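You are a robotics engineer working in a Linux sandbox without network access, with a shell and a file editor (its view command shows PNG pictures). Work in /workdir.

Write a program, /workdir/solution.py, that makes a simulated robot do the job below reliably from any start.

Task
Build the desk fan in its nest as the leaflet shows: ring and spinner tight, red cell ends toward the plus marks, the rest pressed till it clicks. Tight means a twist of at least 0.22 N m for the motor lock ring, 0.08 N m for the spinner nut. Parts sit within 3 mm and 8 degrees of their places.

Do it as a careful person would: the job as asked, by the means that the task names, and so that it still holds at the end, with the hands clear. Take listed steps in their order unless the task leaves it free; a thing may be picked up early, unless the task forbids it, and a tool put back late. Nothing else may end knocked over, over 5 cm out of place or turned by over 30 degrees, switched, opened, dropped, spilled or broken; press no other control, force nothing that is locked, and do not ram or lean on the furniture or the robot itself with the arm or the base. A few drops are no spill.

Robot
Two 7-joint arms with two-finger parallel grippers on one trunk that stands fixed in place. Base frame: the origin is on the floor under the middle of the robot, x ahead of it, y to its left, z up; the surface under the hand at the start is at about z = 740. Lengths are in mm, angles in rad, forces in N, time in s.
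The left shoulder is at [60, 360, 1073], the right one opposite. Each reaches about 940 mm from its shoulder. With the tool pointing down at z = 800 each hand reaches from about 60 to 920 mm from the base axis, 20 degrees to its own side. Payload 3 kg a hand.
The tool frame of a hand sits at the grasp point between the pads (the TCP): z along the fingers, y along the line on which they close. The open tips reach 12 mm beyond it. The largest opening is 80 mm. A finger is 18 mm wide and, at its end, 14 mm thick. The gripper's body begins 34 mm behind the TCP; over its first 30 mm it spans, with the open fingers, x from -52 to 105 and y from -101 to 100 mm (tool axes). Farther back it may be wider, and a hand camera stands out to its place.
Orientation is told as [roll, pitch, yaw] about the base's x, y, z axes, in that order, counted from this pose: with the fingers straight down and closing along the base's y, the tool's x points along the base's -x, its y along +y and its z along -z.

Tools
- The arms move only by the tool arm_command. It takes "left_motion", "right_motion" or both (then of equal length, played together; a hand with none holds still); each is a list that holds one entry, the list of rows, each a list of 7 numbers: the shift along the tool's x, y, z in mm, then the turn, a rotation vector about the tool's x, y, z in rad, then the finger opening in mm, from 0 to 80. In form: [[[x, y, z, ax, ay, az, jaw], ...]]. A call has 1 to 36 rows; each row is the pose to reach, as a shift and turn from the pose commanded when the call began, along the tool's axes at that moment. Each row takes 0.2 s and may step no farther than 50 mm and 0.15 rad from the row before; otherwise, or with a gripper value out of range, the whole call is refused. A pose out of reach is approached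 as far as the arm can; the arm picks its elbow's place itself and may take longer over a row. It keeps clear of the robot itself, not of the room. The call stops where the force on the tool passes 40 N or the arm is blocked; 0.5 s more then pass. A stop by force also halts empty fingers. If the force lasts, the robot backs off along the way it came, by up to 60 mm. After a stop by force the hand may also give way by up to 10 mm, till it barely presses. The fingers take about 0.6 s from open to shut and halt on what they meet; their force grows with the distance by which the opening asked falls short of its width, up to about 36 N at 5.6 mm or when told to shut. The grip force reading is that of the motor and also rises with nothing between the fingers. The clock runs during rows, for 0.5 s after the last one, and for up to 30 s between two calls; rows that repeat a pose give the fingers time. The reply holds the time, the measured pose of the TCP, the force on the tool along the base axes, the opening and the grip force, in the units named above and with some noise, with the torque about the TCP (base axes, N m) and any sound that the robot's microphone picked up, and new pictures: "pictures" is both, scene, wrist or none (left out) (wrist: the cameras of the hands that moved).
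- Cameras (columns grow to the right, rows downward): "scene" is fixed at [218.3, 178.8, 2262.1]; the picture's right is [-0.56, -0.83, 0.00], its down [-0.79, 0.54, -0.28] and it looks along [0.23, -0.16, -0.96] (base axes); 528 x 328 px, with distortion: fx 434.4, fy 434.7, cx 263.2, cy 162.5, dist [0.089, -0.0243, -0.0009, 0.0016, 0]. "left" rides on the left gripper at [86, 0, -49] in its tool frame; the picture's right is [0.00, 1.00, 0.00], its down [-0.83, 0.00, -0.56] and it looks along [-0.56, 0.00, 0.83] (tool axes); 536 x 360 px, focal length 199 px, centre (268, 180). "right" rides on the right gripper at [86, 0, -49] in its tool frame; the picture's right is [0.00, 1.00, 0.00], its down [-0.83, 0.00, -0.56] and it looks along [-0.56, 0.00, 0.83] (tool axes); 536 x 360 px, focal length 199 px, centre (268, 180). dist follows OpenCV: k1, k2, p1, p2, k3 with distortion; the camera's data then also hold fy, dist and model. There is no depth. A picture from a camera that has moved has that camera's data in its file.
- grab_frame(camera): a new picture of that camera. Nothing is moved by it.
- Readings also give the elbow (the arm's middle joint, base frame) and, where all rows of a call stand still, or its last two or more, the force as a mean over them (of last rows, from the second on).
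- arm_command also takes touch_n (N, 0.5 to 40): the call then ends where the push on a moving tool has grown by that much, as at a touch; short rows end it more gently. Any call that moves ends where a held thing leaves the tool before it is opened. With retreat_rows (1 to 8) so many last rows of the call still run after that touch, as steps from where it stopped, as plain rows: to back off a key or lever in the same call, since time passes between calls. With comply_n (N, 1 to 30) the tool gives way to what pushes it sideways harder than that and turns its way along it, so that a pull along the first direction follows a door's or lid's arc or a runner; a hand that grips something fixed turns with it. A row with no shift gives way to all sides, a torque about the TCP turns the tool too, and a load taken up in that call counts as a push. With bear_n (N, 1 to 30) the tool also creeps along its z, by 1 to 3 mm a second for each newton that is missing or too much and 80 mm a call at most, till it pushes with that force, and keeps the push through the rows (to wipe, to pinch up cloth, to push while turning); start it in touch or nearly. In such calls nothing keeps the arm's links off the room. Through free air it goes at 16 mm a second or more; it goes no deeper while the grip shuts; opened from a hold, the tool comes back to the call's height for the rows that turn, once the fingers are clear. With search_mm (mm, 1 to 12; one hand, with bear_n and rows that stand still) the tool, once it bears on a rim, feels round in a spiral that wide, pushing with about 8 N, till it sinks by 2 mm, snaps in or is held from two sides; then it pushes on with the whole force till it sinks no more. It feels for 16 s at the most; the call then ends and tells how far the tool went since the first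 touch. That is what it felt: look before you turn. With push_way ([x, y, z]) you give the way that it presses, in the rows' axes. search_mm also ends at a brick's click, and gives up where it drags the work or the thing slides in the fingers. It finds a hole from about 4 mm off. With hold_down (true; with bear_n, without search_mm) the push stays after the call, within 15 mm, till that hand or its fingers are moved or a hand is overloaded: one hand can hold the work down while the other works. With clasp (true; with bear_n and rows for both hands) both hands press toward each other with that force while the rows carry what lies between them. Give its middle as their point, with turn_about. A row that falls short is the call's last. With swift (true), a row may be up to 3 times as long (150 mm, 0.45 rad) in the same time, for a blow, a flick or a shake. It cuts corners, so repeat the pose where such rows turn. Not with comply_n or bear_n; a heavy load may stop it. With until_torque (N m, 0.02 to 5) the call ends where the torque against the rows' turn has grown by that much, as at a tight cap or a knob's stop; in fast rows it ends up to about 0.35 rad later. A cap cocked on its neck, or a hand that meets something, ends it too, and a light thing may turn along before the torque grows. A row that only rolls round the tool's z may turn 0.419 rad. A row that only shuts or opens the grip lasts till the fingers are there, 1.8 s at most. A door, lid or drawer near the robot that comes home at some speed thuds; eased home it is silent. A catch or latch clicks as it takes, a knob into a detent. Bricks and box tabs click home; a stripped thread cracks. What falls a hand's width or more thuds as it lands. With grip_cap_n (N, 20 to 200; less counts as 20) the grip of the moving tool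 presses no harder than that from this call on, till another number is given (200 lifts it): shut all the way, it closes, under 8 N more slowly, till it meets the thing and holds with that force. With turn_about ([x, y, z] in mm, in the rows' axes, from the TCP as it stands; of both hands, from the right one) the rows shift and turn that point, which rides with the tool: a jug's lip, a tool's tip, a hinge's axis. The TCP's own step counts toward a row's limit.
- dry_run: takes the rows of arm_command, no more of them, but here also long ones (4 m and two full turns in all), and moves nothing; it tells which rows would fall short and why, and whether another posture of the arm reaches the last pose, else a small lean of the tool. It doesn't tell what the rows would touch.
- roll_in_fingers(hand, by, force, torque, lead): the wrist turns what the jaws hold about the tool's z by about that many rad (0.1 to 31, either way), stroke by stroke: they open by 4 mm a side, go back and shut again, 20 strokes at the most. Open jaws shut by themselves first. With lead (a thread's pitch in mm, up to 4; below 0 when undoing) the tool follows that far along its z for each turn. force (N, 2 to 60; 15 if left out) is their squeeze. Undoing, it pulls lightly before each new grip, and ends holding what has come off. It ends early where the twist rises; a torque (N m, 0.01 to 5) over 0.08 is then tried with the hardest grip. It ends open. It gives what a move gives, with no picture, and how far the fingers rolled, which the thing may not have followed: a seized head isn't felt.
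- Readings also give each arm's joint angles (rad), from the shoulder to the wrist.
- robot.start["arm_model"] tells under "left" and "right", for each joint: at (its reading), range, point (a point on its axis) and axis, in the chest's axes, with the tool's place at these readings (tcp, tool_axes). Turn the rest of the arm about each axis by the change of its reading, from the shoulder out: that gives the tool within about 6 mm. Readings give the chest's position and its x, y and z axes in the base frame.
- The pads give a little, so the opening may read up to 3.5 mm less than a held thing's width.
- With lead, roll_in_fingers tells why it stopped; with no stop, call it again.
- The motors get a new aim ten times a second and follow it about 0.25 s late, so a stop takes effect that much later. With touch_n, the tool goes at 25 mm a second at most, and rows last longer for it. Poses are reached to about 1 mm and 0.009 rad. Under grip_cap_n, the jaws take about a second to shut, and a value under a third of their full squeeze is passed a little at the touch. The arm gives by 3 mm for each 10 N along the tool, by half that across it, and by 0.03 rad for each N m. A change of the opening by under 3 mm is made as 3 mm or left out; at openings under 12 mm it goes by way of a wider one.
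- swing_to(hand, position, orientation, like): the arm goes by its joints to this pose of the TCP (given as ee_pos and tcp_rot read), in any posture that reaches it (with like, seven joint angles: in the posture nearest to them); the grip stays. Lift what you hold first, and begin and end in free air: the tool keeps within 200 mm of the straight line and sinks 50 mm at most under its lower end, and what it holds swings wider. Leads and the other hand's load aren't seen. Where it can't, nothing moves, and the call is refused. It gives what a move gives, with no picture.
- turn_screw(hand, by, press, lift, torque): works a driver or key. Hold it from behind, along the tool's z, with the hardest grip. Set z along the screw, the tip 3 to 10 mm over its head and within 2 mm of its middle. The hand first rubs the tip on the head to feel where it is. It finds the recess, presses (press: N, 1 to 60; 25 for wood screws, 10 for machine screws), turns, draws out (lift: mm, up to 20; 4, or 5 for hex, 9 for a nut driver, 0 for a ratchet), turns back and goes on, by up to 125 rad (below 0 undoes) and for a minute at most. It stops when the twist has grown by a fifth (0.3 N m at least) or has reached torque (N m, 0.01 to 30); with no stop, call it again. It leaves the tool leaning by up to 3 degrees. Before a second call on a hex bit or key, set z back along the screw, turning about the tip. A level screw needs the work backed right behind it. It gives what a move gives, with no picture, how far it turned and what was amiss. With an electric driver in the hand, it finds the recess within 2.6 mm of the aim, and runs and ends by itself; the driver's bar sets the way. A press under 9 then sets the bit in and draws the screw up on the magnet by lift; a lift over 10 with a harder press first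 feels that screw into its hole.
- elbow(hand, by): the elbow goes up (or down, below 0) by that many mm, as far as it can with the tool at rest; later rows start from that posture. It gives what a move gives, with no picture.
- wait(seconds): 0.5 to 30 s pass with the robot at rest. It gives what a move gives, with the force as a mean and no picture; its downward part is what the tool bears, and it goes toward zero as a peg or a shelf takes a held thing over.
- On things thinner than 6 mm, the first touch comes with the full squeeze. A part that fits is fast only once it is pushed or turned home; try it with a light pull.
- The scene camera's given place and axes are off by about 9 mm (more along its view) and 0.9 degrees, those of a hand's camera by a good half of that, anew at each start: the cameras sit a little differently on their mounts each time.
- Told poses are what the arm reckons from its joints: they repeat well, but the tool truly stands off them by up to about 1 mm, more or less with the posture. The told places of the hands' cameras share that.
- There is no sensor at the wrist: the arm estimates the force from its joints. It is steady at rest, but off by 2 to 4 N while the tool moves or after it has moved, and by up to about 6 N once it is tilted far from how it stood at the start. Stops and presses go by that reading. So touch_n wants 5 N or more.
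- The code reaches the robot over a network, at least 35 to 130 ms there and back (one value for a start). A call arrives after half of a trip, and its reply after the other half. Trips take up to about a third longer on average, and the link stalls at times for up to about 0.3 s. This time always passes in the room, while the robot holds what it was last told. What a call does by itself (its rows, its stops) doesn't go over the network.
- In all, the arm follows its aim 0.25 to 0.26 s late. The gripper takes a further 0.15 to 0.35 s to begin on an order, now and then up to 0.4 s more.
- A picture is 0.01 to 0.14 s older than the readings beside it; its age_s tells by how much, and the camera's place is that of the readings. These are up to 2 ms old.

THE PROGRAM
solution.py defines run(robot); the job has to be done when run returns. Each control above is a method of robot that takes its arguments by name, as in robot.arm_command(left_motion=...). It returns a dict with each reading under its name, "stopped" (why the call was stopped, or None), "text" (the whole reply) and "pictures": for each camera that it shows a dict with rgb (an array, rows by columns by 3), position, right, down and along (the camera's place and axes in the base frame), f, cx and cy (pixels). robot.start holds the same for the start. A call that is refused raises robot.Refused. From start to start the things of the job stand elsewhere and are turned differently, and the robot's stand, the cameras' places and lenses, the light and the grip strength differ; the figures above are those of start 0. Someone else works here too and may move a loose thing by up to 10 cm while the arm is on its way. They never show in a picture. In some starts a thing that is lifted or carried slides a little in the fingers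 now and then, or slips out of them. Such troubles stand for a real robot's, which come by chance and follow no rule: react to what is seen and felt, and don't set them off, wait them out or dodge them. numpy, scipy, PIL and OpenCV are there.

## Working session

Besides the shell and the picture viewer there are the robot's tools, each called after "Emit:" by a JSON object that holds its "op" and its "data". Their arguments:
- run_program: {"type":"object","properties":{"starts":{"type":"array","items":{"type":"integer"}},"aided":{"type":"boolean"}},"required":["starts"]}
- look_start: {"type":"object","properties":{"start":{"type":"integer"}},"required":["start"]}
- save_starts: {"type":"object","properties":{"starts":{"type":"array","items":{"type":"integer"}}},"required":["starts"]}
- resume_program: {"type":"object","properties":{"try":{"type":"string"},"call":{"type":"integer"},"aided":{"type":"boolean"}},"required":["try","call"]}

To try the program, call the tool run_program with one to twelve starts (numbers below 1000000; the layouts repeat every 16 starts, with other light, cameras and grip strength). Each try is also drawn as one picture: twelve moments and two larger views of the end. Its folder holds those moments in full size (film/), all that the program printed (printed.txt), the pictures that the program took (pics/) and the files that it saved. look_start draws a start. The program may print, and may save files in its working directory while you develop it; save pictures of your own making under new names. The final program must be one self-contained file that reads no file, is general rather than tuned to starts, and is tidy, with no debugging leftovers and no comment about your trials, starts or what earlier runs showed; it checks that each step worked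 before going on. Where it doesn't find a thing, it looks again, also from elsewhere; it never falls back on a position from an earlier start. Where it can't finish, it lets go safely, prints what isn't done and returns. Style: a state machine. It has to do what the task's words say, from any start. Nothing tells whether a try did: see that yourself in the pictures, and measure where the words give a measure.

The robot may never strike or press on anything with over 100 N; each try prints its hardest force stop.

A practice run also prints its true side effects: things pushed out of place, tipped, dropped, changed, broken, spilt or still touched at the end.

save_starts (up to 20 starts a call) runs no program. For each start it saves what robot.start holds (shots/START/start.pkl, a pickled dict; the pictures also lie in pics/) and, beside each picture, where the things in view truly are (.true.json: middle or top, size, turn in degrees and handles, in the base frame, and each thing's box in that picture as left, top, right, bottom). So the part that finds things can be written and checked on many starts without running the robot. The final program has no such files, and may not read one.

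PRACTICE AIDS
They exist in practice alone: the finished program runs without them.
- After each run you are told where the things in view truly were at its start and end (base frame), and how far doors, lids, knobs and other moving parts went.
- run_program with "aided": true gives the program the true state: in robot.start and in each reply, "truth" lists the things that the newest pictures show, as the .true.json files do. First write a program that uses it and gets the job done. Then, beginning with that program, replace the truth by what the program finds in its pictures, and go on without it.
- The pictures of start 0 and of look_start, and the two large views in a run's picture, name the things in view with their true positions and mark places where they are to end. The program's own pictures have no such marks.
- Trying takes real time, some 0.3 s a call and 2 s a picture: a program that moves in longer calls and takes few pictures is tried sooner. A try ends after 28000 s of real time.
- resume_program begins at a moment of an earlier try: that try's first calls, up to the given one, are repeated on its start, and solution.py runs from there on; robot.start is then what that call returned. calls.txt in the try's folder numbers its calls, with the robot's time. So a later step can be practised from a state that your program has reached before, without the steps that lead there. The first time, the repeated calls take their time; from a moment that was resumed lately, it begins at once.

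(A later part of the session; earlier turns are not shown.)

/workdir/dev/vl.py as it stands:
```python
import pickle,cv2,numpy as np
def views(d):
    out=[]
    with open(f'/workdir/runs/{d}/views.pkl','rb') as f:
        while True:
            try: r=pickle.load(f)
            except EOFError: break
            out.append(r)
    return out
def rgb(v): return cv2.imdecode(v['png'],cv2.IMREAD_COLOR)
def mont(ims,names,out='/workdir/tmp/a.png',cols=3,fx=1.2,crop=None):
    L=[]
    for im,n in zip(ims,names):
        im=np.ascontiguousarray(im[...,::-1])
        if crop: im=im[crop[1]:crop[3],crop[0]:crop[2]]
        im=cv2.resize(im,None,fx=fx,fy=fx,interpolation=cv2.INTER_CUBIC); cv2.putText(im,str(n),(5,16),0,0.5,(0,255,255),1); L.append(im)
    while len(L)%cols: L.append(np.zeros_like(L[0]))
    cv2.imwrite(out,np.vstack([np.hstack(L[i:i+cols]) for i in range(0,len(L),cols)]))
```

```bash
cd /workdir; cat src/p8_table.py; cat dev/trace.py; ls runs/025_start108; cut -c1-220 runs/025_start108/trace.txt | head -150
```

```text
# ---------------------------------------------------------------------------------------------
# The table
# ---------------------------------------------------------------------------------------------

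FLAT_THING, CARTON, LEAFLET, LEAFLET_SLOPE = 14.0, 118.0, 270.0, 1.45


def bare_cells(views):
    """The map's cells in which some picture shows the table's own top."""
    bare = np.zeros(MAP_SHAPE, bool)
    for view in views:
        pixels = view.project(GRID)
        bare |= (sample(view.mask((GREEN,)), pixels) > 0.5) & view.shows(pixels)
    return bare


def table_top(bare):
    """The rectangle round the largest bare stretch."""
    labels, count = ndimage.label(ndimage.binary_opening(bare, iterations=3))
    if not count:
        raise Setback("the table is not to be seen")
    largest = np.argwhere(labels == 1 + np.bincount(labels.ravel())[1:].argmax())
    corners = cv2.boxPoints(cv2.minAreaRect(largest[:, ::-1].astype(np.int32)))
    return cv2.fillConvexPoly(np.zeros(MAP_SHAPE, np.uint8), corners.astype(np.int32), 1) > 0


def large_things(views, unknown):
    """The height of each cell under the things at the table's back: a brown carton and the leaning leaflet."""
    labels, _ = ndimage.label(ndimage.binary_opening(unknown, iterations=7))
    large = (labels > 0) & (np.bincount(labels.ravel())[labels] * CELL_SIZE ** 2 > 12000)
    large = ndimage.maximum_filter(ndimage.binary_dilation(large, iterations=7, mask=unknown), 5)
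    brown = blur(overhead(views, lambda view: view.mask((GOLD, ORANGE)), GRID) * large, 8) > 0.15
    ramp = np.minimum(5 + LEAFLET_SLOPE * CELL_SIZE * np.cumsum(large, axis=0), LEAFLET)
    return large * np.where(brown, CARTON, ramp)


def map_table(views, fan, done, kinds):
    """The loose parts, the clutter, and the cells on which a part may be set down."""
    def clear_of(parts, margin):
        gaps = Terrain(Clutter(), fan, done, parts).gaps(GRID[::2, ::2].reshape(-1, 3)).min(axis=1)
        return (gaps > margin).reshape(GRID[::2, ::2].shape[:2]).repeat(2, axis=0).repeat(2, axis=1)

    bare = bare_cells(views)
    top = table_top(bare)
    inner = ndimage.binary_erosion(top, iterations=3)
    parts = find_parts(views, [kind for kind in kinds if kind.radius > 55], GRID, inner & clear_of([], 2))
    heights = large_things(views, inner & ~bare & clear_of(parts, 15))
    parts += find_parts(views, [kind for kind in kinds if kind.radius <= 55], GRID,
                        inner & clear_of(parts, 2) & (heights == 0))
    flat = ndimage.binary_opening(inner & ~bare & clear_of(parts, 12), iterations=4)
    return parts, Clutter(np.maximum(heights, FLAT_THING * flat)), ndimage.binary_erosion(top, iterations=16)




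import sys, time, traceback, pickle
_call=Link.call
def call(self,control,**a):
    try: return _call(self,control,**a)
    finally:
        r=self.reply; h=a.get('hand') or ('left' if 'left_motion' in a else 'right')
        o={k:v for k,v in a.items() if not k.endswith('_motion') and k not in('hand','push_way','like','position','orientation')}
        n=len(a[h+'_motion'][0]) if h+'_motion' in a else 0
        extra=[l for l in r['text'].split('\n') if not l.startswith(('left_','right_','chest','clock','stops so','truth')) and 'joints allow' not in l and 'picture' not in l]
        JOB.ncall+=1
        with open('trace.txt','a') as f:
            print(f"{JOB.ncall} {JOB.tag()} {h[0]} t={r['clock']} n={n} {o or ''} p={r[h+'_ee_pos']} r={r[h+'_tcp_rot']} F={r[h+'_ft_force']} Tz={r[h+'_torque'][2]} w={r[h+'_grip_width']} q3={r[h+'_joint angles'][2]}"
                  +(f" H={JOB.height():.1f}" if JOB.hold is not None and JOB.plan else ''),' | '.join(extra)[:400],file=f)
Link.call=call
_vinit=View.__init__
def vinit(s,arm):
    _vinit(s,arm); r=arm.link.reply
    rec={k:v for k,v in r.items() if k not in('pictures','text')}; pic=dict(r['pictures'][arm.side]); rgb=pic.pop('rgb')
    rec.update(pic=pic,hand=arm.side,tag=JOB.tag(),png=cv2.imencode('.png',rgb)[1],hold=None if JOB.hold is None else (JOB.hold.pos,JOB.hold.rot),ndone=len(JOB.done),ncall=JOB.ncall,
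               fan=(JOB.fans[arm].pos,JOB.fans[arm].rot) if JOB.fans else None,part=JOB.plan and (JOB.plan.part.pose.pos,JOB.plan.part.pose.rot))
    with open('views.pkl','ab') as f: pickle.dump(rec,f)
View.__init__=vinit
_pp=pressing_pose
def pressing_pose(*a):
    t=_pp(*a); JOB.note('press at',np.round(t.pos,1),f'yaw {tool_yaw(t):.2f} pitch {tool_pitch(t):.2f}'); return t
class DevJob(Job):
    ncall=0; state='start'
    def tag(s): return f"{s.state}:{s.step.kind.name.replace(' ','_') if len(s.done)<len(STEPS) else 'end'}"
    def note(s,*a):
        with open('trace.txt','a') as f: print('#',*a,file=f)
def _wrapstate(name):
    f=getattr(Job,name)
    def g(s):
        s.state=name; t=time.process_time()
        try: r=f(s)
        except Setback as e: s.note('SETBACK',name,e); raise
        if name=='choose' and r is not State.FINISH:
            p=s.plan; s.note('plan',p.part.kind.fallen,p.arm.side,'final' if p.final else 'RELAY',np.round(p.tool.pos),p.grip.width,p.jaw,f'yaw {tool_yaw(p.tool):.2f} pitch {tool_pitch(p.tool):.2f} ->',np.round(p.goal.pos),f'yaw {tool_yaw(p.moved_to(p.goal)):.2f} cost {p.cost:.1f} cpu {time.process_time()-t:.1f}')
        if name=='calibrate':
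            cal={}
            for a in s.arms:
                cal[a.side]=(a.mount.pos,a.mount.rot); cal['fan'+a.side]=(s.fans[a].pos,s.fans[a].rot); cal['white'+a.side]=a.white
                s.note('cal',a.side,np.round(s.fans[a].pos,2),round(s.fans[a].yaw,4),np.round(a.mount.pos,1))
            pickle.dump(cal,open('cal.pkl','wb'))
        if name=='measure': a=s.plan.arm; s.note('fan',a.side,np.round(s.fans[a].pos[:2],2),round(s.fans[a].yaw,4),'goal',np.round(s.plan.goal.pos[:2],2))
        if name=='survey': s.note('survey',[(p.kind.name[-6:],p.kind.fallen,*map(int,p.pose.pos[:2]),round(p.evidence,2)) for p in s.parts],f'cpu {time.process_time()-t:.1f}')
        return r
    setattr(DevJob,name,g)
for st in State: _wrapstate(st.name.lower())
def run(robot):
    global JOB
    JOB=DevJob(robot)
    try: JOB.run()
    except Exception: print(traceback.format_exc()[-900:])
    print('clock',JOB.link.reply['clock'],'calls',JOB.ncall)
cal.pkl
calls.txt
film
film.png
pics
printed.txt
solution.py
trace.txt
views.pkl
1 locate:fan_motor r t=3.4 n=14  p=[399.9, -560.0, 1049.6] r=[0.0, -0.002, 0.0] F=[1.6, 1.5, 0.3] Tz=0.0 w=80.1 q3=-0.347 
2 locate:fan_motor l t=5.9 n=9 {'pictures': 'wrist'} p=[540.1, 79.5, 1029.5] r=[-0.002, 0.297, -0.002] F=[-2.2, 2.4, 0.1] Tz=0.09 w=80.1 q3=0.281 
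3 calibrate:fan_motor l t=10.3 n=14 {'pictures': 'wrist'} p=[489.4, 115.3, 890.5] r=[-0.002, 0.004, -1.203] F=[-0.8, -0.7, 0.4] Tz=-0.08 w=80.1 q3=0.353 
4 calibrate:fan_motor l t=12.2 n=6 {'pictures': 'wrist'} p=[457.8, 199.9, 815.0] r=[-0.002, 0.004, -1.203] F=[-1.6, -1.6, -0.7] Tz=-0.02 w=80.1 q3=0.258 
5 calibrate:fan_motor l t=13.3 n=2  p=[457.1, 199.7, 889.7] r=[0.002, -0.002, -1.202] F=[-1.0, 1.2, -1.4] Tz=0.1 w=80.1 q3=0.337 
6 calibrate:fan_motor l t=16.0 n=10  p=[484.7, 179.2, 889.8] r=[-0.002, -0.002, -0.105] F=[-2.8, 1.3, 0.6] Tz=-0.06 w=80.1 q3=0.312 
7 calibrate:fan_motor l t=17.0 n=2 {'pictures': 'wrist'} p=[483.9, 178.4, 850.2] r=[-0.002, -0.002, -0.105] F=[-0.2, 1.6, -1.7] Tz=0.05 w=80.1 q3=0.288 
8 calibrate:fan_motor l t=17.9 n=1  p=[484.6, 179.5, 890.0] r=[-0.002, -0.002, -0.103] F=[-2.0, 0.3, -1.3] Tz=-0.08 w=80.1 q3=0.314 
9 calibrate:fan_motor l t=20.6 n=10  p=[459.0, 172.1, 890.5] r=[0.0, 0.001, 1.002] F=[1.0, -0.2, -3.1] Tz=0.03 w=80.1 q3=0.293 
10 calibrate:fan_motor l t=21.8 n=3 {'pictures': 'wrist'} p=[459.4, 172.3, 815.2] r=[0.002, 0.002, 0.998] F=[-0.8, 0.1, 0.4] Tz=0.04 w=80.1 q3=0.232 
11 calibrate:fan_motor l t=23.7 n=6 {'pictures': 'wrist'} p=[497.1, 230.8, 880.5] r=[0.0, 0.002, 1.0] F=[-0.3, 0.1, -1.5] Tz=-0.09 w=80.1 q3=0.236 
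12 calibrate:fan_motor l t=24.6 n=1  p=[496.9, 230.8, 889.2] r=[0.0, 0.002, 0.998] F=[-0.4, 0.3, -0.8] Tz=-0.1 w=80.1 q3=0.239 
13 calibrate:fan_motor l t=29.2 n=20  p=[461.3, 179.0, 889.2] r=[-0.004, 0.002, -1.616] F=[-0.1, 1.8, 0.0] Tz=-0.1 w=80.1 q3=0.358 
14 calibrate:fan_motor l t=31.3 n=7  p=[451.3, 165.7, 890.0] r=[0.0, 0.0, -2.302] F=[-1.5, 1.9, -1.0] Tz=-0.02 w=80.1 q3=0.379 
15 calibrate:fan_motor l t=32.3 n=2 {'pictures': 'wrist'} p=[450.8, 165.9, 849.8] r=[0.0, 0.002, -2.302] F=[0.6, 0.0, 0.5] Tz=-0.03 w=80.1 q3=0.356 
16 calibrate:fan_motor l t=33.2 n=1  p=[451.3, 166.0, 889.8] r=[0.002, 0.0, -2.302] F=[-1.5, 0.2, -3.2] Tz=-0.2 w=80.1 q3=0.387 
17 calibrate:fan_motor l t=35.9 n=10  p=[407.1, 196.2, 890.2] r=[0.002, 0.003, 2.881] F=[0.1, -1.0, -3.0] Tz=0.08 w=80.1 q3=0.309 
18 calibrate:fan_motor l t=36.9 n=2 {'pictures': 'wrist'} p=[405.9, 196.3, 880.2] r=[0.002, 0.003, 2.883] F=[-0.6, 2.8, -0.2] Tz=0.04 w=80.1 q3=0.312 
19 calibrate:fan_motor l t=38.8 n=6 {'pictures': 'wrist'} p=[473.9, 178.1, 814.7] r=[0.002, 0.002, 2.881] F=[-0.8, 0.5, -0.5] Tz=0.07 w=80.1 q3=0.281 
20 calibrate:fan_motor l t=39.8 n=2  p=[474.8, 177.4, 890.1] r=[0.002, 0.003, 2.883] F=[-0.5, 0.0, -1.7] Tz=-0.01 w=80.1 q3=0.38 
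21 calibrate:fan_motor l t=44.5 n=20  p=[572.0, 179.8, 890.4] r=[0.0, 0.307, -1.094] F=[-3.2, 0.8, -1.2] Tz=-0.09 w=80.1 q3=0.117 
22 calibrate:fan_motor l t=47.4 n=11  p=[618.9, 180.6, 890.4] r=[0.005, 0.454, -0.002] F=[-3.6, 1.4, -1.8] Tz=0.14 w=80.1 q3=0.024 
23 calibrate:fan_motor l t=48.5 n=2 {'pictures': 'wrist'} p=[618.6, 180.4, 859.8] r=[0.004, 0.452, -0.003] F=[-0.5, 2.7, -0.6] Tz=0.19 w=80.1 q3=0.024 
24 calibrate:fan_motor l t=50.0 n=2  p=[618.5, 180.7, 930.2] r=[0.004, 0.449, -0.004] F=[-2.8, 0.8, -3.3] Tz=0.01 w=80.1 q3=0.028 
25 calibrate:fan_motor l t=53.2 n=13  p=[399.9, 559.8, 1049.8] r=[-0.003, -0.005, -0.002] F=[-0.4, -1.5, -1.9] Tz=-0.05 w=80.1 q3=-0.393 
26 calibrate:fan_motor r t=58.2 n=22 {'pictures': 'wrist'} p=[449.2, 248.4, 890.2] r=[0.0, 0.004, 1.719] F=[-0.3, 1.0, -0.5] Tz=0.07 w=80.1 q3=0.288 
27 calibrate:fan_motor r t=59.9 n=5  p=[462.5, 159.1, 890.0] r=[-0.002, 0.002, 1.719] F=[1.9, 0.8, 0.4] Tz=0.03 w=80.1 q3=0.298 
28 calibrate:fan_motor r t=61.1 n=3 {'pictures': 'wrist'} p=[462.6, 159.1, 814.8] r=[0.0, -0.004, 1.718] F=[1.0, 1.0, 0.6] Tz=0.15 w=80.1 q3=0.267 
29 calibrate:fan_motor r t=62.2 n=2  p=[462.5, 159.6, 889.2] r=[0.0, -0.004, 1.718] F=[0.1, 2.4, -0.7] Tz=-0.03 w=80.1 q3=0.309 
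30 calibrate:fan_motor r t=64.8 n=10  p=[441.5, 185.4, 890.8] r=[-0.002, 0.003, 2.817] F=[0.8, -0.2, -0.4] Tz=-0.04 w=80.1 q3=0.511 
31 calibrate:fan_motor r t=65.9 n=2 {'pictures': 'wrist'} p=[441.1, 185.6, 850.9] r=[-0.001, 0.004, 2.813] F=[-0.1, 1.2, -0.5] Tz=-0.02 w=80.1 q3=0.482 
32 calibrate:fan_motor r t=66.8 n=1  p=[441.2, 185.3, 889.6] r=[-0.002, 0.004, 2.815] F=[1.1, 1.3, -0.7] Tz=0.0 w=80.1 q3=0.513 
33 calibrate:fan_motor r t=69.4 n=10  p=[466.8, 186.2, 890.0] r=[-0.001, -0.007, -2.363] F=[0.1, 0.8, 0.6] Tz=-0.03 w=80.1 q3=0.695 
34 calibrate:fan_motor r t=70.7 n=3 {'pictures': 'wrist'} p=[467.3, 186.5, 815.5] r=[0.0, 0.0, -2.367] F=[0.6, -0.7, -1.0] Tz=-0.03 w=80.1 q3=0.623 
35 calibrate:fan_motor r t=72.5 n=6 {'pictures': 'wrist'} p=[417.1, 136.8, 879.9] r=[0.0, 0.0, -2.367] F=[0.5, 0.7, -1.2] Tz=-0.1 w=80.1 q3=0.723 
36 calibrate:fan_motor r t=73.4 n=1  p=[417.3, 136.9, 889.7] r=[0.0, 0.0, -2.367] F=[0.2, 0.6, -0.5] Tz=-0.08 w=80.1 q3=0.737 
37 calibrate:fan_motor r t=78.2 n=20  p=[464.0, 179.8, 890.2] r=[0.007, -0.002, 1.311] F=[-0.4, 0.2, 0.4] Tz=-0.06 w=80.1 q3=0.257 
38 calibrate:fan_motor r t=80.2 n=7  p=[475.5, 191.3, 890.1] r=[-0.003, 0.003, 0.62] F=[0.4, -1.0, -1.2] Tz=-0.02 w=80.1 q3=0.129 
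39 calibrate:fan_motor r t=81.3 n=2 {'pictures': 'wrist'} p=[476.1, 191.0, 849.8] r=[-0.001, 0.0, 0.621] F=[-0.7, -0.7, 0.1] Tz=0.04 w=80.1 q3=0.124 
40 calibrate:fan_motor r t=82.2 n=1  p=[476.1, 190.3, 889.3] r=[-0.001, 0.0, 0.621] F=[-0.6, 0.4, -1.6] Tz=-0.05 w=80.1 q3=0.133 
41 calibrate:fan_motor r t=84.8 n=10  p=[513.3, 151.1, 890.4] r=[0.003, 0.003, -0.485] F=[-1.0, 0.9, -0.6] Tz=-0.1 w=80.1 q3=-0.068 
42 calibrate:fan_motor r t=85.8 n=2 {'pictures': 'wrist'} p=[513.5, 151.0, 880.3] r=[0.003, 0.003, -0.483] F=[1.8, -0.3, -0.3] Tz=-0.05 w=80.1 q3=-0.066 
43 calibrate:fan_motor r t=87.7 n=6 {'pictures': 'wrist'} p=[450.9, 183.6, 815.2] r=[0.003, 0.003, -0.483] F=[1.2, -0.1, 0.7] Tz=0.04 w=80.1 q3=-0.077 
44 calibrate:fan_motor r t=88.8 n=2  p=[451.3, 183.3, 889.6] r=[0.0, -0.002, -0.483] F=[-0.5, 1.4, -1.9] Tz=-0.04 w=80.1 q3=-0.087 
45 calibrate:fan_motor r t=91.2 n=9  p=[543.1, 179.1, 889.9] r=[0.0, 0.448, 0.004] F=[0.2, 1.0, -1.8] Tz=0.05 w=80.1 q3=0.112 
46 calibrate:fan_motor r t=92.2 n=2 {'pictures': 'wrist'} p=[543.1, 179.6, 859.3] r=[-0.005, 0.452, -0.009] F=[0.1, 0.5, -2.5] Tz=0.13 w=80.1 q3=0.112 
# cal left [583.91 178.66 740.  ] -0.0036 [-5.5 -5.4 -6. ]
# cal right [583.7  180.31 740.  ] 0.0002 [-1.1 -3.3  8.1]
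47 survey:fan_motor r t=94.4 n=5  p=[543.4, 179.1, 960.1] r=[-0.003, 0.45, -0.009] F=[0.6, 0.4, -1.8] Tz=-0.01 w=80.1 q3=0.122 
48 survey:fan_motor r t=96.6 n=8 {'pictures': 'wrist'} p=[384.1, 57.9, 1029.8] r=[0.002, 0.3, 0.005] F=[1.4, 0.0, -1.6] Tz=0.08 w=80.1 q3=0.141 
49 survey:fan_motor r t=98.9 n=8 {'pictures': 'wrist'} p=[584.5, 58.8, 1029.7] r=[0.002, 0.3, 0.005] F=[0.2, 0.8, -1.1] Tz=0.02 w=80.1 q3=0.066 
50 survey:fan_motor r t=101.7 n=10 {'pictures': 'wrist'} p=[583.6, -221.3, 1030.5] r=[-0.002, 0.298, -0.004] F=[0.2, 1.2, -1.0] Tz=0.02 w=80.1 q3=-0.075 
51 survey:fan_motor r t=103.9 n=8 {'pictures': 'wrist'} p=[383.4, -221.4, 1030.2] r=[-0.004, 0.298, -0.004] F=[1.2, 0.0, -1.2] Tz=-0.03 w=80.1 q3=-0.051 
52 survey:fan_motor r t=106.6 n=10  p=[400.2, -559.7, 1050.1] r=[0.002, 0.001, -0.003] F=[1.1, 0.7, -0.4] Tz=-0.07 w=80.1 q3=-0.548 
53 survey:fan_motor l t=109.1 n=9 {'pictures': 'wrist'} p=[384.3, 298.3, 1029.6] r=[0.001, 0.298, 0.003] F=[-4.0, 1.6, -2.7] Tz=0.09 w=80.1 q3=0.026 
54 survey:fan_motor l t=111.3 n=8 {'pictures': 'wrist'} p=[584.4, 298.7, 1029.5] r=[0.0, 0.298, 0.003] F=[-3.0, 0.1, -1.9] Tz=0.0 w=80.1 q3=0.002 
55 survey:fan_motor l t=114.0 n=10 {'pictures': 'wrist'} p=[584.1, 579.0, 1029.9] r=[0.0, 0.297, 0.003] F=[-1.2, -0.4, -1.6] Tz=0.04 w=80.1 q3=-0.208 
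56 survey:fan_motor l t=116.3 n=8 {'pictures': 'wrist'} p=[383.5, 578.3, 1030.6] r=[0.003, 0.302, -0.004] F=[-1.4, 1.7, -1.2] Tz=-0.11 w=80.1 q3=-0.271 
# survey [(' guard', 0, 645, 387, 4.36), (' cover', 0, 631, 549, 1.47), ('peller', 0, 640, -35, 1.26), (' board', 0, 373, -157, 1.87), ('k ring', 0, 473, -289, 1.5), (' motor', 0, 371, 237, 1.24), ('y cell', 0, 447, -81,
57 choose:fan_motor l t=124.8 n=5  p=[400.4, 560.0, 1049.8] r=[0.0, 0.002, 0.002] F=[-1.8, 0.4, -2.6] Tz=-0.07 w=80.1 q3=-0.291 
# plan 0 right final [372. 238. 769.] 28 44.0 yaw 1.03 pitch 0.00 -> [584. 180. 749.] yaw 0.00 cost 0.4 cpu 0.0
58 measure:fan_motor r t=129.4 n=19  p=[477.7, 180.7, 889.9] r=[0.001, 0.003, 0.002] F=[0.7, -0.7, 0.1] Tz=-0.02 w=80.1 q3=0.152 
59 measure:fan_motor r t=130.4 n=2 {'pictures': 'wrist'} p=[480.7, 180.0, 860.1] r=[-0.002, -0.003, 0.002] F=[0.3, 1.0, 0.2] Tz=0.01 w=80.1 q3=0.141 
# fan right [583.74 180.42] 0.0011 goal [583.74 180.42]
60 approach:fan_motor r t=131.4 n=1  p=[480.4, 180.3, 890.1] r=[0.0, -0.003, 0.002] F=[1.5, 0.5, -1.4] Tz=0.07 w=80.1 q3=0.147 
61 approach:fan_motor r t=134.0 n=10  p=[403.0, 289.9, 890.6] r=[0.002, 0.005, 1.035] F=[0.9, -0.7, 0.3] Tz=-0.05 w=80.1 q3=0.342 
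62 approach:fan_motor r t=135.3 n=3 {'pictures': 'wrist'} p=[403.2, 289.6, 840.2] r=[-0.002, -0.005, 1.033] F=[1.3, -0.3, -0.3] Tz=0.05 w=80.1 q3=0.319 
63 approach:fan_motor r t=136.5 n=3 {'pictures': 'wrist'} p=[372.0, 237.7, 830.5] r=[0.0, 0.0, 1.033] F=[0.4, 2.2, -1.1] Tz=0.02 w=80.1 q3=0.332 
64 pick:fan_motor r t=138.1 n=1  p=[371.4, 238.1, 815.9] r=[0.0, 0.002, 0.993] F=[0.6, -0.2, 1.6] Tz=0.02 w=44.0 q3=0.316 
65 pick:fan_motor r t=140.9 n=11 {'touch_n': 12} p=[370.8, 238.3, 773.4] r=[0.0, 0.0, 0.984] F=[0.9, 0.3, 1.2] Tz=0.11 w=44.0 q3=0.288 
66 pick:fan_motor r t=141.8 n=1 {'touch_n': 12} p=[371.1, 237.8, 768.8] r=[0.002, 0.002, 0.984] F=[0.6, 0.7, 0.0] Tz=0.11 w=44.0 q3=0.286 
67 pick:fan_motor r t=143.4 n=3  p=[371.4, 237.9, 769.1] r=[0.0, 0.0, 0.991] F=[1.4, 0.4, -0.1] Tz=0.08 w=27.3 q3=0.286 
68 carry:fan_motor r t=145.1 n=6  p=[370.9, 237.4, 836.3] r=[0.0, 0.0, 0.991] F=[0.7, 1.1, -1.7] Tz=-0.11 w=0.0 q3=0.325 H=58.2 stopped in row 6 (right hand): the held thing left the tool; the commanded pose is now the m
# SETBACK carry the part slipped out of the fingers
69 recover:fan_motor r t=146.5 n=3  p=[371.0, 237.3, 836.2] r=[0.0, 0.0, 0.991] F=[0.8, 1.1, -1.6] Tz=-0.1 w=7.9 q3=0.325 
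70 recover:fan_motor r t=148.2 n=5  p=[371.2, 237.2, 930.3] r=[0.0, 0.0, 0.991] F=[0.4, 0.1, -0.7] Tz=-0.06 w=7.9 q3=0.37 
71 recover:fan_motor r t=152.8 n=20  p=[400.1, -560.0, 1049.4] r=[0.005, 0.0, 0.002] F=[0.2, 1.3, -0.2] Tz=-0.06 w=80.1 q3=-0.374 
72 recover:fan_motor r t=154.3 n=0  p=[400.4, -560.1, 1049.9] r=[-0.005, 0.0, 0.002] F=[0.9, 2.1, 0.4] Tz=0.12 w=80.1 q3=-0.01 
73 survey:fan_motor l t=156.8 n=9 {'pictures': 'wrist'} p=[340.2, 339.0, 1031.0] r=[-0.002, 0.297, 0.003] F=[-0.7, 2.3, -1.2] Tz=0.23 w=80.1 q3=0.068 
74 survey:fan_motor l t=159.0 n=8 {'pictures': 'wrist'} p=[540.6, 339.4, 1029.6] r=[-0.002, 0.3, 0.002] F=[-1.4, 0.5, -2.0] Tz=0.1 w=80.1 q3=0.068 
75 survey:fan_motor l t=161.7 n=10 {'pictures': 'wrist'} p=[540.1, 620.1, 1030.0] r=[0.002, 0.3, 0.002] F=[-1.7, -0.1, -1.1] Tz=0.1 w=80.1 q3=-0.175 
76 survey:fan_motor l t=164.0 n=8 {'pictures': 'wrist'} p=[339.2, 619.6, 1030.5] r=[0.002, 0.3, 0.002] F=[-1.0, 0.8, -0.2] Tz=0.07 w=80.1 q3=-0.267 
77 survey:fan_motor l t=165.6 n=5  p=[400.0, 559.5, 1050.4] r=[-0.002, 0.005, 0.003] F=[-0.3, 0.4, -2.5] Tz=0.0 w=80.1 q3=-0.223 
78 survey:fan_motor r t=169.9 n=18 {'pictures': 'wrist'} p=[340.8, 99.6, 1033.2] r=[0.002, 0.298, -0.002] F=[0.1, 0.2, -1.5] Tz=-0.03 w=80.1 q3=0.963 
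79 survey:fan_motor r t=172.2 n=8 {'pictures': 'wrist'} p=[539.0, 99.1, 1029.5] r=[0.002, 0.302, 0.0] F=[0.4, 0.6, -1.3] Tz=-0.02 w=80.1 q3=0.752 
80 survey:fan_motor r t=174.8 n=10 {'pictures': 'wrist'} p=[540.0, -180.7, 1028.9] r=[0.004, 0.3, -0.002] F=[1.4, 2.0, -2.4] Tz=0.08 w=80.1 q3=0.74 
81 survey:fan_motor r t=177.1 n=8 {'pictures': 'wrist'} p=[340.0, -181.2, 1030.0] r=[0.002, 0.3, -0.002] F=[1.1, -0.4, -2.5] Tz=-0.01 w=80.1 q3=0.675 
# survey [(' guard', 0, 645, 387, 4.19), (' cover', 0, 631, 549, 1.49), ('peller', 0, 639, -36, 1.25), (' board', 0, 373, -157, 1.86), ('k ring', 0, 472, -289, 1.5), (' motor', 0, 372, 238, 1.4), ('y cell', 0, 447, -81, 
82 inspect:fan_motor r t=189.1 n=12  p=[372.5, 238.6, 891.0] r=[0.002, 0.002, -0.422] F=[-0.2, -0.2, -0.8] Tz=-0.11 w=80.1 q3=0.719 
83 inspect:fan_motor r t=190.5 n=3 {'pictures': 'wrist'} p=[372.4, 238.2, 830.0] r=[0.002, 0.002, -0.422] F=[-0.5, 0.2, -0.1] Tz=-0.14 w=80.1 q3=0.668 
84 inspect:fan_motor r t=192.3 n=2  p=[371.3, 239.7, 890.0] r=[0.002, 0.002, -0.422] F=[0.8, 2.2, 0.1] Tz=-0.03 w=80.1 q3=0.717 
85 inspect:fan_motor r t=195.2 n=11  p=[371.8, 238.6, 889.5] r=[-0.002, -0.002, 0.728] F=[0.0, 0.4, -1.3] Tz=-0.08 w=80.1 q3=0.908 
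86 inspect:fan_motor r t=196.5 n=3 {'pictures': 'wrist'} p=[372.5, 238.8, 829.7] r=[-0.001, -0.001, 0.726] F=[-1.0, -1.2, -0.2] Tz=-0.02 w=80.1 q3=0.824 
87 inspect:fan_motor r t=197.6 n=2  p=[372.8, 239.0, 889.6] r=[-0.002, -0.001, 0.724] F=[0.0, 0.6, -0.4] Tz=-0.08 w=80.1 q3=0.904 
88 inspect:fan_motor r t=200.4 n=11  p=[372.3, 238.7, 889.8] r=[0.002, 0.0, 1.873] F=[1.3, -0.1, -0.4] Tz=-0.04 w=80.1 q3=1.059 
89 inspect:fan_motor r t=201.6 n=3 {'pictures': 'wrist'} p=[372.0, 239.2, 829.6] r=[0.002, 0.0, 1.874] F=[-0.6, -0.5, -0.5] Tz=0.01 w=80.1 q3=0.97 
90 inspect:fan_motor r t=202.9 n=3 {'pictures': 'wrist'} p=[350.6, 305.3, 830.0] r=[0.003, 0.0, 1.873] F=[-0.1, 0.8, 0.2] Tz=-0.06 w=80.1 q3=0.951 
91 inspect:fan_motor r t=203.9 n=2  p=[351.1, 305.5, 890.3] r=[0.002, -0.002, 1.873] F=[-0.1, 0.1, -0.3] Tz=-0.07 w=80.1 q3=0.997 
92 inspect:fan_motor r t=206.8 n=11  p=[373.3, 239.0, 890.0] r=[0.002, 0.0, 3.025] F=[-1.1, 0.2, 0.5] Tz=0.01 w=80.1 q3=1.168 
93 inspect:fan_motor r t=208.1 n=3 {'pictures': 'wrist'} p=[372.0, 238.9, 830.3] r=[0.0, 0.0, 3.026] F=[1.0, -0.7, 1.1] Tz=-0.03 w=80.1 q3=1.096 
94 inspect:fan_motor r t=209.1 n=2  p=[372.6, 238.7, 889.9] r=[0.0, 0.002, 3.026] F=[0.2, 0.2, -1.1] Tz=-0.04 w=80.1 q3=1.162 
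95 inspect:fan_motor r t=211.9 n=11  p=[373.0, 239.0, 890.2] r=[0.0, 0.003, -2.103] F=[0.2, 0.4, -0.5] Tz=-0.02 w=80.1 q3=1.257 
96 inspect:fan_motor r t=213.2 n=3 {'pictures': 'wrist'} p=[372.3, 238.8, 829.6] r=[0.0, 0.003, -2.105] F=[-0.3, 0.7, 1.0] Tz=0.04 w=80.1 q3=1.192 
# plan 0 right final [372. 240. 769.] 28 44.0 yaw 1.07 pitch 0.00 -> [584. 180. 749.] yaw 0.00 cost 0.4 cpu 0.0
97 approach:fan_motor r t=217.2 n=2  p=[372.6, 238.9, 889.9] r=[0.0, 0.003, -2.105] F=[0.7, -0.1, -1.7] Tz=-0.08 w=80.1 q3=1.258 
98 approach:fan_motor r t=221.8 n=20  p=[397.1, 283.1, 890.0] r=[0.003, 0.007, 1.613] F=[0.5, 0.2, -0.5] Tz=-0.02 w=80.1 q3=0.984 
99 approach:fan_motor r t=223.7 n=6  p=[400.7, 293.4, 889.8] r=[0.0, 0.002, 1.073] F=[0.6, 0.9, -0.2] Tz=-0.04 w=80.1 q3=0.892 
100 approach:fan_motor r t=225.0 n=3 {'pictures': 'wrist'} p=[401.0, 292.9, 839.8] r=[-0.002, 0.002, 1.073] F=[1.1, 0.8, -0.9] Tz=0.03 w=80.1 q3=0.866 
101 approach:fan_motor r t=226.2 n=3 {'pictures': 'wrist'} p=[372.3, 239.6, 830.0] r=[-0.002, 0.0, 1.073] F=[1.9, 0.9, -0.6] Tz=0.09 w=80.1 q3=0.881 
102 pick:fan_motor r t=227.8 n=1  p=[371.5, 239.3, 816.0] r=[-0.002, 0.002, 1.073] F=[0.9, -0.5, 0.8] Tz=0.09 w=44.0 q3=0.862 
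103 pick:fan_motor r t=230.6 n=11 {'touch_n': 12} p=[371.3, 239.5, 773.9] r=[0.0, 0.002, 1.065] F=[0.9, 0.9, 0.1] Tz=0.04 w=44.0 q3=0.822 
104 pick:fan_motor r t=231.5 n=1 {'touch_n': 12} p=[371.4, 239.6, 768.8] r=[0.0, 0.002, 1.065] F=[0.1, 1.0, -0.9] Tz=0.09 w=44.0 q3=0.815 
105 pick:fan_motor r t=233.1 n=3  p=[371.5, 239.4, 768.9] r=[0.0, 0.002, 1.065] F=[0.5, 0.7, -0.7] Tz=0.1 w=27.3 q3=0.815 
106 carry:fan_motor r t=234.8 n=6  p=[371.9, 239.1, 839.6] r=[-0.002, 0.0, 1.066] F=[0.6, 0.2, -0.7] Tz=0.0 w=0.0 q3=0.909 H=61.7 stopped in row 6 (right hand): the held thing left the tool; the commanded pose is now the
# SETBACK carry the part slipped out of the fingers
107 recover:fan_motor r t=236.7 n=3  p=[371.8, 239.3, 840.1] r=[0.0, 0.002, 1.066] F=[0.3, -0.1, -0.5] Tz=-0.07 w=7.9 q3=0.909 heard: thud, thud, thud
108 recover:fan_motor r t=238.3 n=5  p=[372.2, 238.9, 930.0] r=[0.0, 0.0, 1.066] F=[-0.5, 0.2, -2.5] Tz=-0.07 w=7.9 q3=1.016 
109 recover:fan_motor r t=243.1 n=20  p=[399.6, -560.7, 1049.1] r=[0.0, 0.002, 0.005] F=[1.0, 0.6, -0.1] Tz=-0.05 w=80.1 q3=2.051 
110 recover:fan_motor r t=249.0 n=0  p=[400.1, -559.5, 1049.6] r=[0.0, -0.004, 0.003] F=[1.0, 0.9, -0.7] Tz=0.01 w=80.1 q3=-0.003 
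111 survey:fan_motor l t=251.8 n=11 {'pictures': 'wrist'} p=[390.0, 239.1, 1030.8] r=[0.0, 0.3, 0.001] F=[-1.3, 1.0, -3.2] Tz=0.09 w=80.1 q3=0.253 
112 survey:fan_motor l t=254.1 n=8 {'pictures': 'wrist'} p=[589.5, 239.5, 1029.9] r=[-0.002, 0.302, 0.002] F=[-2.7, 2.7, -0.8] Tz=0.14 w=80.1 q3=0.225 
113 survey:fan_motor l t=256.8 n=10 {'pictures': 'wrist'} p=[589.2, 519.4, 1030.4] r=[-0.002, 0.3, 0.002] F=[-0.9, 0.0, -0.4] Tz=-0.07 w=80.1 q3=0.002 
114 survey:fan_motor l t=259.1 n=8 {'pictures': 'wrist'} p=[389.0, 519.5, 1029.9] r=[-0.002, 0.3, 0.002] F=[0.5, -0.3, -2.7] Tz=0.05 w=80.1 q3=-0.068 
115 survey:fan_motor l t=260.7 n=5  p=[400.5, 559.8, 1050.2] r=[0.0, 0.002, -0.002] F=[-1.5, -0.3, -1.6] Tz=-0.1 w=80.1 q3=-0.141 
116 survey:fan_motor r t=264.6 n=16 {'pictures': 'wrist'} p=[390.5, -1.3, 1030.3] r=[0.0, 0.302, -0.004] F=[0.5, 0.5, -2.1] Tz=0.02 w=80.1 q3=0.81 
117 survey:fan_motor r t=267.6 n=8 {'pictures': 'wrist'} p=[590.1, -1.8, 1030.5] r=[0.002, 0.302, -0.004] F=[-0.2, 1.4, -2.8] Tz=-0.03 w=80.1 q3=0.674 
118 survey:fan_motor r t=270.3 n=10 {'pictures': 'wrist'} p=[590.0, -281.9, 1030.4] r=[0.002, 0.302, -0.004] F=[0.6, -0.3, -2.9] Tz=-0.06 w=80.1 q3=0.539 
119 survey:fan_motor r t=272.6 n=8 {'pictures': 'wrist'} p=[389.2, -281.3, 1030.6] r=[0.0, 0.302, -0.004] F=[0.6, 0.6, -1.7] Tz=0.07 w=80.1 q3=0.532 
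# survey [(' guard', 0, 645, 386, 4.9), (' cover', 0, 631, 549, 1.48), ('peller', 0, 639, -36, 1.24), (' board', 0, 373, -157, 2.04), ('k ring', 0, 473, -289, 1.5), ('y cell', 0, 447, -81, 0.92), ('y cell', 0, 473, -5, 0
120 inspect:fan_motor r t=284.5 n=9  p=[401.4, -560.6, 1050.2] r=[-0.002, 0.003, 0.007] F=[-0.2, 0.4, -0.5] Tz=-0.06 w=80.1 q3=0.119 
121 inspect:fan_motor l t=289.1 n=20  p=[619.4, 793.3, 890.2] r=[-0.004, -0.002, -2.428] F=[-1.2, -0.8, -1.9] Tz=0.0 w=80.1 q3=-0.096 
122 inspect:fan_motor l t=290.5 n=3 {'pictures': 'wrist'} p=[619.4, 793.7, 829.9] r=[0.002, 0.002, -2.424] F=[-0.7, 0.1, -3.3] Tz=0.06 w=80.1 q3=-0.077 
123 inspect:fan_motor l t=291.6 n=2  p=[619.3, 794.3, 889.4] r=[0.002, 0.002, -2.426] F=[0.3, -0.5, 0.0] Tz=0.12 w=80.1 q3=-0.075 
124 inspect:fan_motor l t=294.4 n=11  p=[620.2, 794.2, 890.0] r=[0.002, -0.005, -1.276] F=[-1.4, 0.5, -2.1] Tz=0.05 w=80.1 q3=-0.288 
125 inspect:fan_motor l t=295.7 n=3 {'pictures': 'wrist'} p=[619.6, 794.6, 829.8] r=[-0.005, -0.002, -1.28] F=[-0.3, -2.2, -0.5] Tz=-0.02 w=80.1 q3=-0.26 
126 inspect:fan_motor l t=296.8 n=2  p=[618.8, 794.0, 890.2] r=[-0.005, -0.002, -1.278] F=[-1.6, -0.2, -1.7] Tz=-0.18 w=80.1 q3=-0.304 
127 inspect:fan_motor l t=299.7 n=11  p=[619.7, 794.5, 890.4] r=[-0.002, -0.002, -0.125] F=[-1.5, 0.5, -0.9] Tz=0.02 w=80.1 q3=-0.51 
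128 inspect:fan_motor l t=300.9 n=3 {'pictures': 'wrist'} p=[619.9, 794.0, 830.1] r=[-0.002, -0.002, -0.127] F=[-1.6, 0.3, -1.8] Tz=-0.08 w=80.1 q3=-0.463 
129 inspect:fan_motor l t=302.2 n=3 {'pictures': 'wrist'} p=[688.7, 785.2, 829.3] r=[0.004, 0.004, -0.128] F=[-1.7, -0.4, -2.2] Tz=0.14 w=80.1 q3=-0.435 
130 inspect:fan_motor l t=303.2 n=2  p=[689.2, 785.0, 890.2] r=[0.005, 0.002, -0.128] F=[-2.3, -0.6, -0.5] Tz=-0.07 w=80.1 q3=-0.45 
131 inspect:fan_motor l t=306.1 n=11  p=[619.2, 793.9, 889.8] r=[-0.002, 0.001, 1.03] F=[-0.5, -0.7, 0.0] Tz=0.0 w=80.1 q3=-0.675 
132 inspect:fan_motor l t=307.3 n=3 {'pictures': 'wrist'} p=[618.9, 794.2, 829.7] r=[0.003, 0.002, 1.028] F=[-2.0, 0.3, 0.0] Tz=0.09 w=80.1 q3=-0.648 
133 inspect:fan_motor l t=308.5 n=2  p=[619.2, 794.0, 890.1] r=[0.003, 0.0, 1.028] F=[-0.7, -0.1, -0.5] Tz=-0.08 w=80.1 q3=-0.688 
134 inspect:fan_motor l t=311.4 n=11  p=[619.1, 793.8, 890.2] r=[0.0, -0.002, 2.177] F=[-0.2, -0.6, -1.2] Tz=-0.06 w=80.1 q3=-0.857 
135 inspect:fan_motor l t=312.7 n=3 {'pictures': 'wrist'} p=[620.0, 794.2, 830.0] r=[0.0, -0.002, 2.173] F=[-1.6, 0.2, -3.1] Tz=0.07 w=80.1 q3=-0.789 
136 inspect:fan_motor l t=316.6 n=2  p=[619.7, 793.7, 889.7] r=[0.0, -0.002, 2.173] F=[-0.3, -1.1, -2.3] Tz=0.02 w=80.1 q3=-0.866 
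137 inspect:fan_motor l t=321.2 n=20  p=[600.5, 793.9, 889.5] r=[-0.002, 0.0, -0.461] F=[1.1, -0.3, -0.8] Tz=-0.08 w=80.1 q3=-0.445 
138 inspect:fan_motor l t=325.0 n=16  p=[585.0, 793.8, 890.3] r=[0.003, 0.0, -2.396] F=[1.3, -0.1, -2.3] Tz=-0.02 w=80.1 q3=-0.094 
139 inspect:fan_motor l t=326.3 n=3 {'pictures': 'wrist'} p=[585.4, 793.6, 830.5] r=[0.003, 0.0, -2.394] F=[-1.1, 0.3, -1.6] Tz=0.16 w=80.1 q3=-0.108 
140 inspect:fan_motor l t=327.4 n=2  p=[585.2, 793.7, 889.9] r=[0.003, 0.0, -2.393] F=[-1.0, -0.1, -1.4] Tz=-0.07 w=80.1 q3=-0.11 
```

View /workdir/runs/025_start108/film.png

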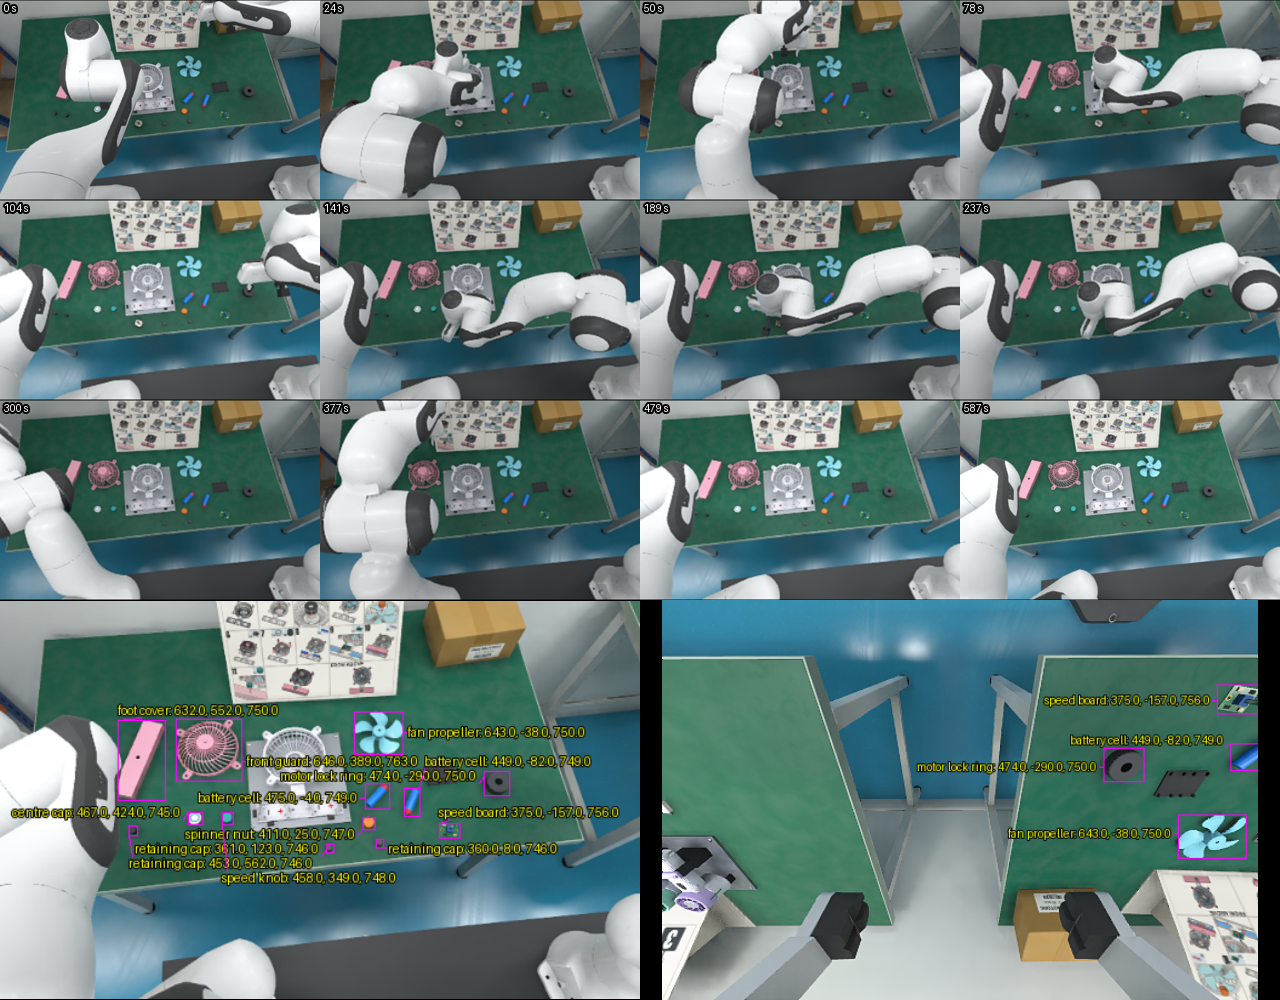

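```bash
cd /workdir; grep -n "left the tool" runs/02[0-5]_*/trace.txt runs/01[0-9]_*/trace.txt | cut -c1-260; cat dev/off.py
```

```text
runs/022_start7/trace.txt:113:109 pick:fan_motor l t=226.3 n=3  p=[734.6, 564.8, 763.9] r=[0.002, -0.496, -1.829] F=[1.7, -0.1, -0.1] Tz=-0.12 w=0.0 q3=-0.131 stopped in row 1 (left hand): the held thing left the tool; the commanded pose is now the measured on
runs/025_start101/trace.txt:467:425 carry:speed_board r t=1020.9 n=15  p=[693.3, -67.0, 852.3] r=[0.001, -0.006, -0.213] F=[1.9, -1.6, 0.4] Tz=-0.2 w=0.0 q3=-0.18 H=70.5 heard: thud | stopped in row 9 (right hand): the held thing left the tool; the commanded p
runs/025_start105/trace.txt:361:327 carry:centre_cap r t=811.4 n=9  p=[336.1, 213.2, 861.0] r=[-0.003, 0.0, 2.344] F=[2.3, 1.8, 1.0] Tz=-0.17 w=0.0 q3=0.564 H=106.2 stopped in row 9 (right hand): the held thing left the tool; the commanded pose is now the meas
runs/025_start108/trace.txt:73:68 carry:fan_motor r t=145.1 n=6  p=[370.9, 237.4, 836.3] r=[0.0, 0.0, 0.991] F=[0.7, 1.1, -1.7] Tz=-0.11 w=0.0 q3=0.325 H=58.2 stopped in row 6 (right hand): the held thing left the tool; the commanded pose is now the measured o
runs/025_start108/trace.txt:114:106 carry:fan_motor r t=234.8 n=6  p=[371.9, 239.1, 839.6] r=[-0.002, 0.0, 1.066] F=[0.6, 0.2, -0.7] Tz=0.0 w=0.0 q3=0.909 H=61.7 stopped in row 6 (right hand): the held thing left the tool; the commanded pose is now the measure
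runs/025_start109/trace.txt:211:193 carry:front_guard l t=637.4 n=7  p=[805.8, 322.7, 865.4] r=[0.002, -0.002, -1.363] F=[1.7, 0.2, 1.0] Tz=0.06 w=9.6 q3=0.183 H=35.5 stopped in row 7 (left hand): the held thing left the tool; the commanded pose is now the mea
runs/025_start111/trace.txt:75:70 carry:fan_motor r t=140.2 n=9  p=[546.4, 89.7, 840.0] r=[-0.003, 0.001, 0.101] F=[0.7, -0.2, -1.6] Tz=0.04 w=0.0 q3=0.155 H=62.1 stopped in row 4 (right hand): the held thing left the tool; the commanded pose is now the measur
runs/025_start111/trace.txt:476:432 carry:battery_cell r t=1074.0 n=18  p=[528.1, -155.4, 833.4] r=[-0.079, 0.0, 0.679] F=[-0.1, -0.3, 0.0] Tz=-0.16 w=0.0 q3=0.218 H=65.5 stopped in row 10 (right hand): the held thing left the tool; the commanded pose is now t
runs/012_start0/trace.txt:329:306 carry:battery_cell r t=816.3 n=7  p=[684.7, -173.7, 813.6] r=[0.002, 0.003, 1.59] F=[1.0, 0.9, -2.8] Tz=-0.25 w=0.0 q3=0.831 H=44.5 stopped in row 5 (right hand): the held thing left the tool; the commanded pose is now the mea
runs/018_start18/trace.txt:365:332 carry:battery_cell r t=862.5 n=6  p=[483.7, -392.4, 834.6] r=[-0.002, 0.002, 2.614] F=[-0.4, -0.7, -3.0] Tz=0.07 w=0.0 q3=-0.047 H=66.5 stopped in row 6 (right hand): the held thing left the tool; the commanded pose is now th
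"""offline harness"""
import sys,glob,os,pickle,time; sys.path.insert(0,'/workdir/dev')
from vl import views as _views, rgb as _rgb, mont
import types
def load(*files):
    m=types.ModuleType('S'); sys.modules['S']=m
    exec(compile(''.join(open('/workdir/src/'+f+'.py').read() for f in files),'S','exec'),m.__dict__); return m
S=load(*[os.path.basename(f)[:-3] for f in sorted(glob.glob('/workdir/src/p*.py')) if 'job' not in f])
np=S.np; cv2=S.cv2
class FakeLink: pass
def arms_for(d):
    l=FakeLink(); l.reply=pickle.load(open('/workdir/shots/0/start.pkl','rb'))
    A={h:S.Arm(l,h) for h in('left','right')}
    f=f'/workdir/runs/{d}/cal.pkl'; cal=pickle.load(open(f,'rb')) if os.path.exists(f) else {}
    for h,a in A.items(): a.mount=S.Pose(*cal[h]) if h in cal else S.Pose(np.zeros(3),np.eye(3))
    for h,a in A.items(): a.white=cal.get('white'+h,np.ones(3,np.float32))
    return A
def mk(rec,A):
    a=A[rec['hand']]; a.link.reply=dict(rec,pictures={rec['hand']:dict(rec['pic'],rgb=_rgb(rec))})
    v=S.View(a); v.tag=rec['tag']; v.truth=rec.get('truth',[]); v.rec=rec; return v
def run_views(d,pick=lambda i,r:True):
    A=arms_for(d); return A,[mk(r,A) for i,r in enumerate(_views(d)) if pick(i,r)]
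RUNS=[os.path.basename(os.path.dirname(f)) for f in sorted(glob.glob('/workdir/runs/*/views.pkl'))]

PAL=dict(MINT=(180,255,200),BLACK=(0,0,0),GREEN=(0,90,0),TEAL=(0,255,230),SKY=(130,190,255),BLUE=(0,0,255),PINK=(255,140,200),RED=(255,0,0),ORANGE=(255,140,0),GOLD=(255,255,0),DARK=(70,70,70),PALE=(255,255,255))
def labels(v):
    im=np.zeros(v.rgb.shape,np.uint8); im[:]=(120,0,120)
    for c in S.Colour: im[v.mask((c,))>0]=PAL[c.name]
    im[v.open==0]//=2
    return im
def true_pose(t):
    R=S.spin(np.radians(t['yaw'])); z=t['foot_top_z'][0]
    return S.Pose(np.array([t['centre'][0],t['centre'][1],740. if abs(z-740)<1.5 else z])-(R@[3.5,0.3,0] if 'propeller' in t['name'] else 0),R)
KIND={k.name:k for k in S.KINDS if not k.fallen}
def overlay(v,kind,pose,half=None,size=330):
    p=pose.point([0,0,kind.tall/2]); c=v.project(p); half=half or max(max(kind.half)*1.35,kind.tall*0.6)+3
    s=half*199/max(v.camera.local(p)[2],30); k=size/2/s
    im=cv2.warpAffine(v.rgb.astype(np.uint8),np.array([[1/k,0,c[0]-s],[0,1/k,c[1]-s]]),(size,size),flags=cv2.INTER_CUBIC|cv2.WARP_INVERSE_MAP)
    im=(255*(im/255.)**0.75).astype(np.uint8)
    for patch in kind.looks:
        _,px,n=S.outline(v,patch,pose)
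        for q in px: cv2.circle(im,tuple(np.rint((q-c+s)*k*8).astype(int)),8,(255,255,0) if patch.colours else (255,0,0),-1,cv2.LINE_AA,3)
    return im

_ARMS={}
def close_pairs(name=None):
    for d,n,t,r0,r1 in pickle.load(open('/workdir/tmp/close.pkl','rb')):
        if name and n!=name: continue
        A=_ARMS.setdefault(d,None) or arms_for(d); _ARMS[d]=A
        yield d,n,true_pose(t),[mk(r0,A),mk(r1,A)]
```

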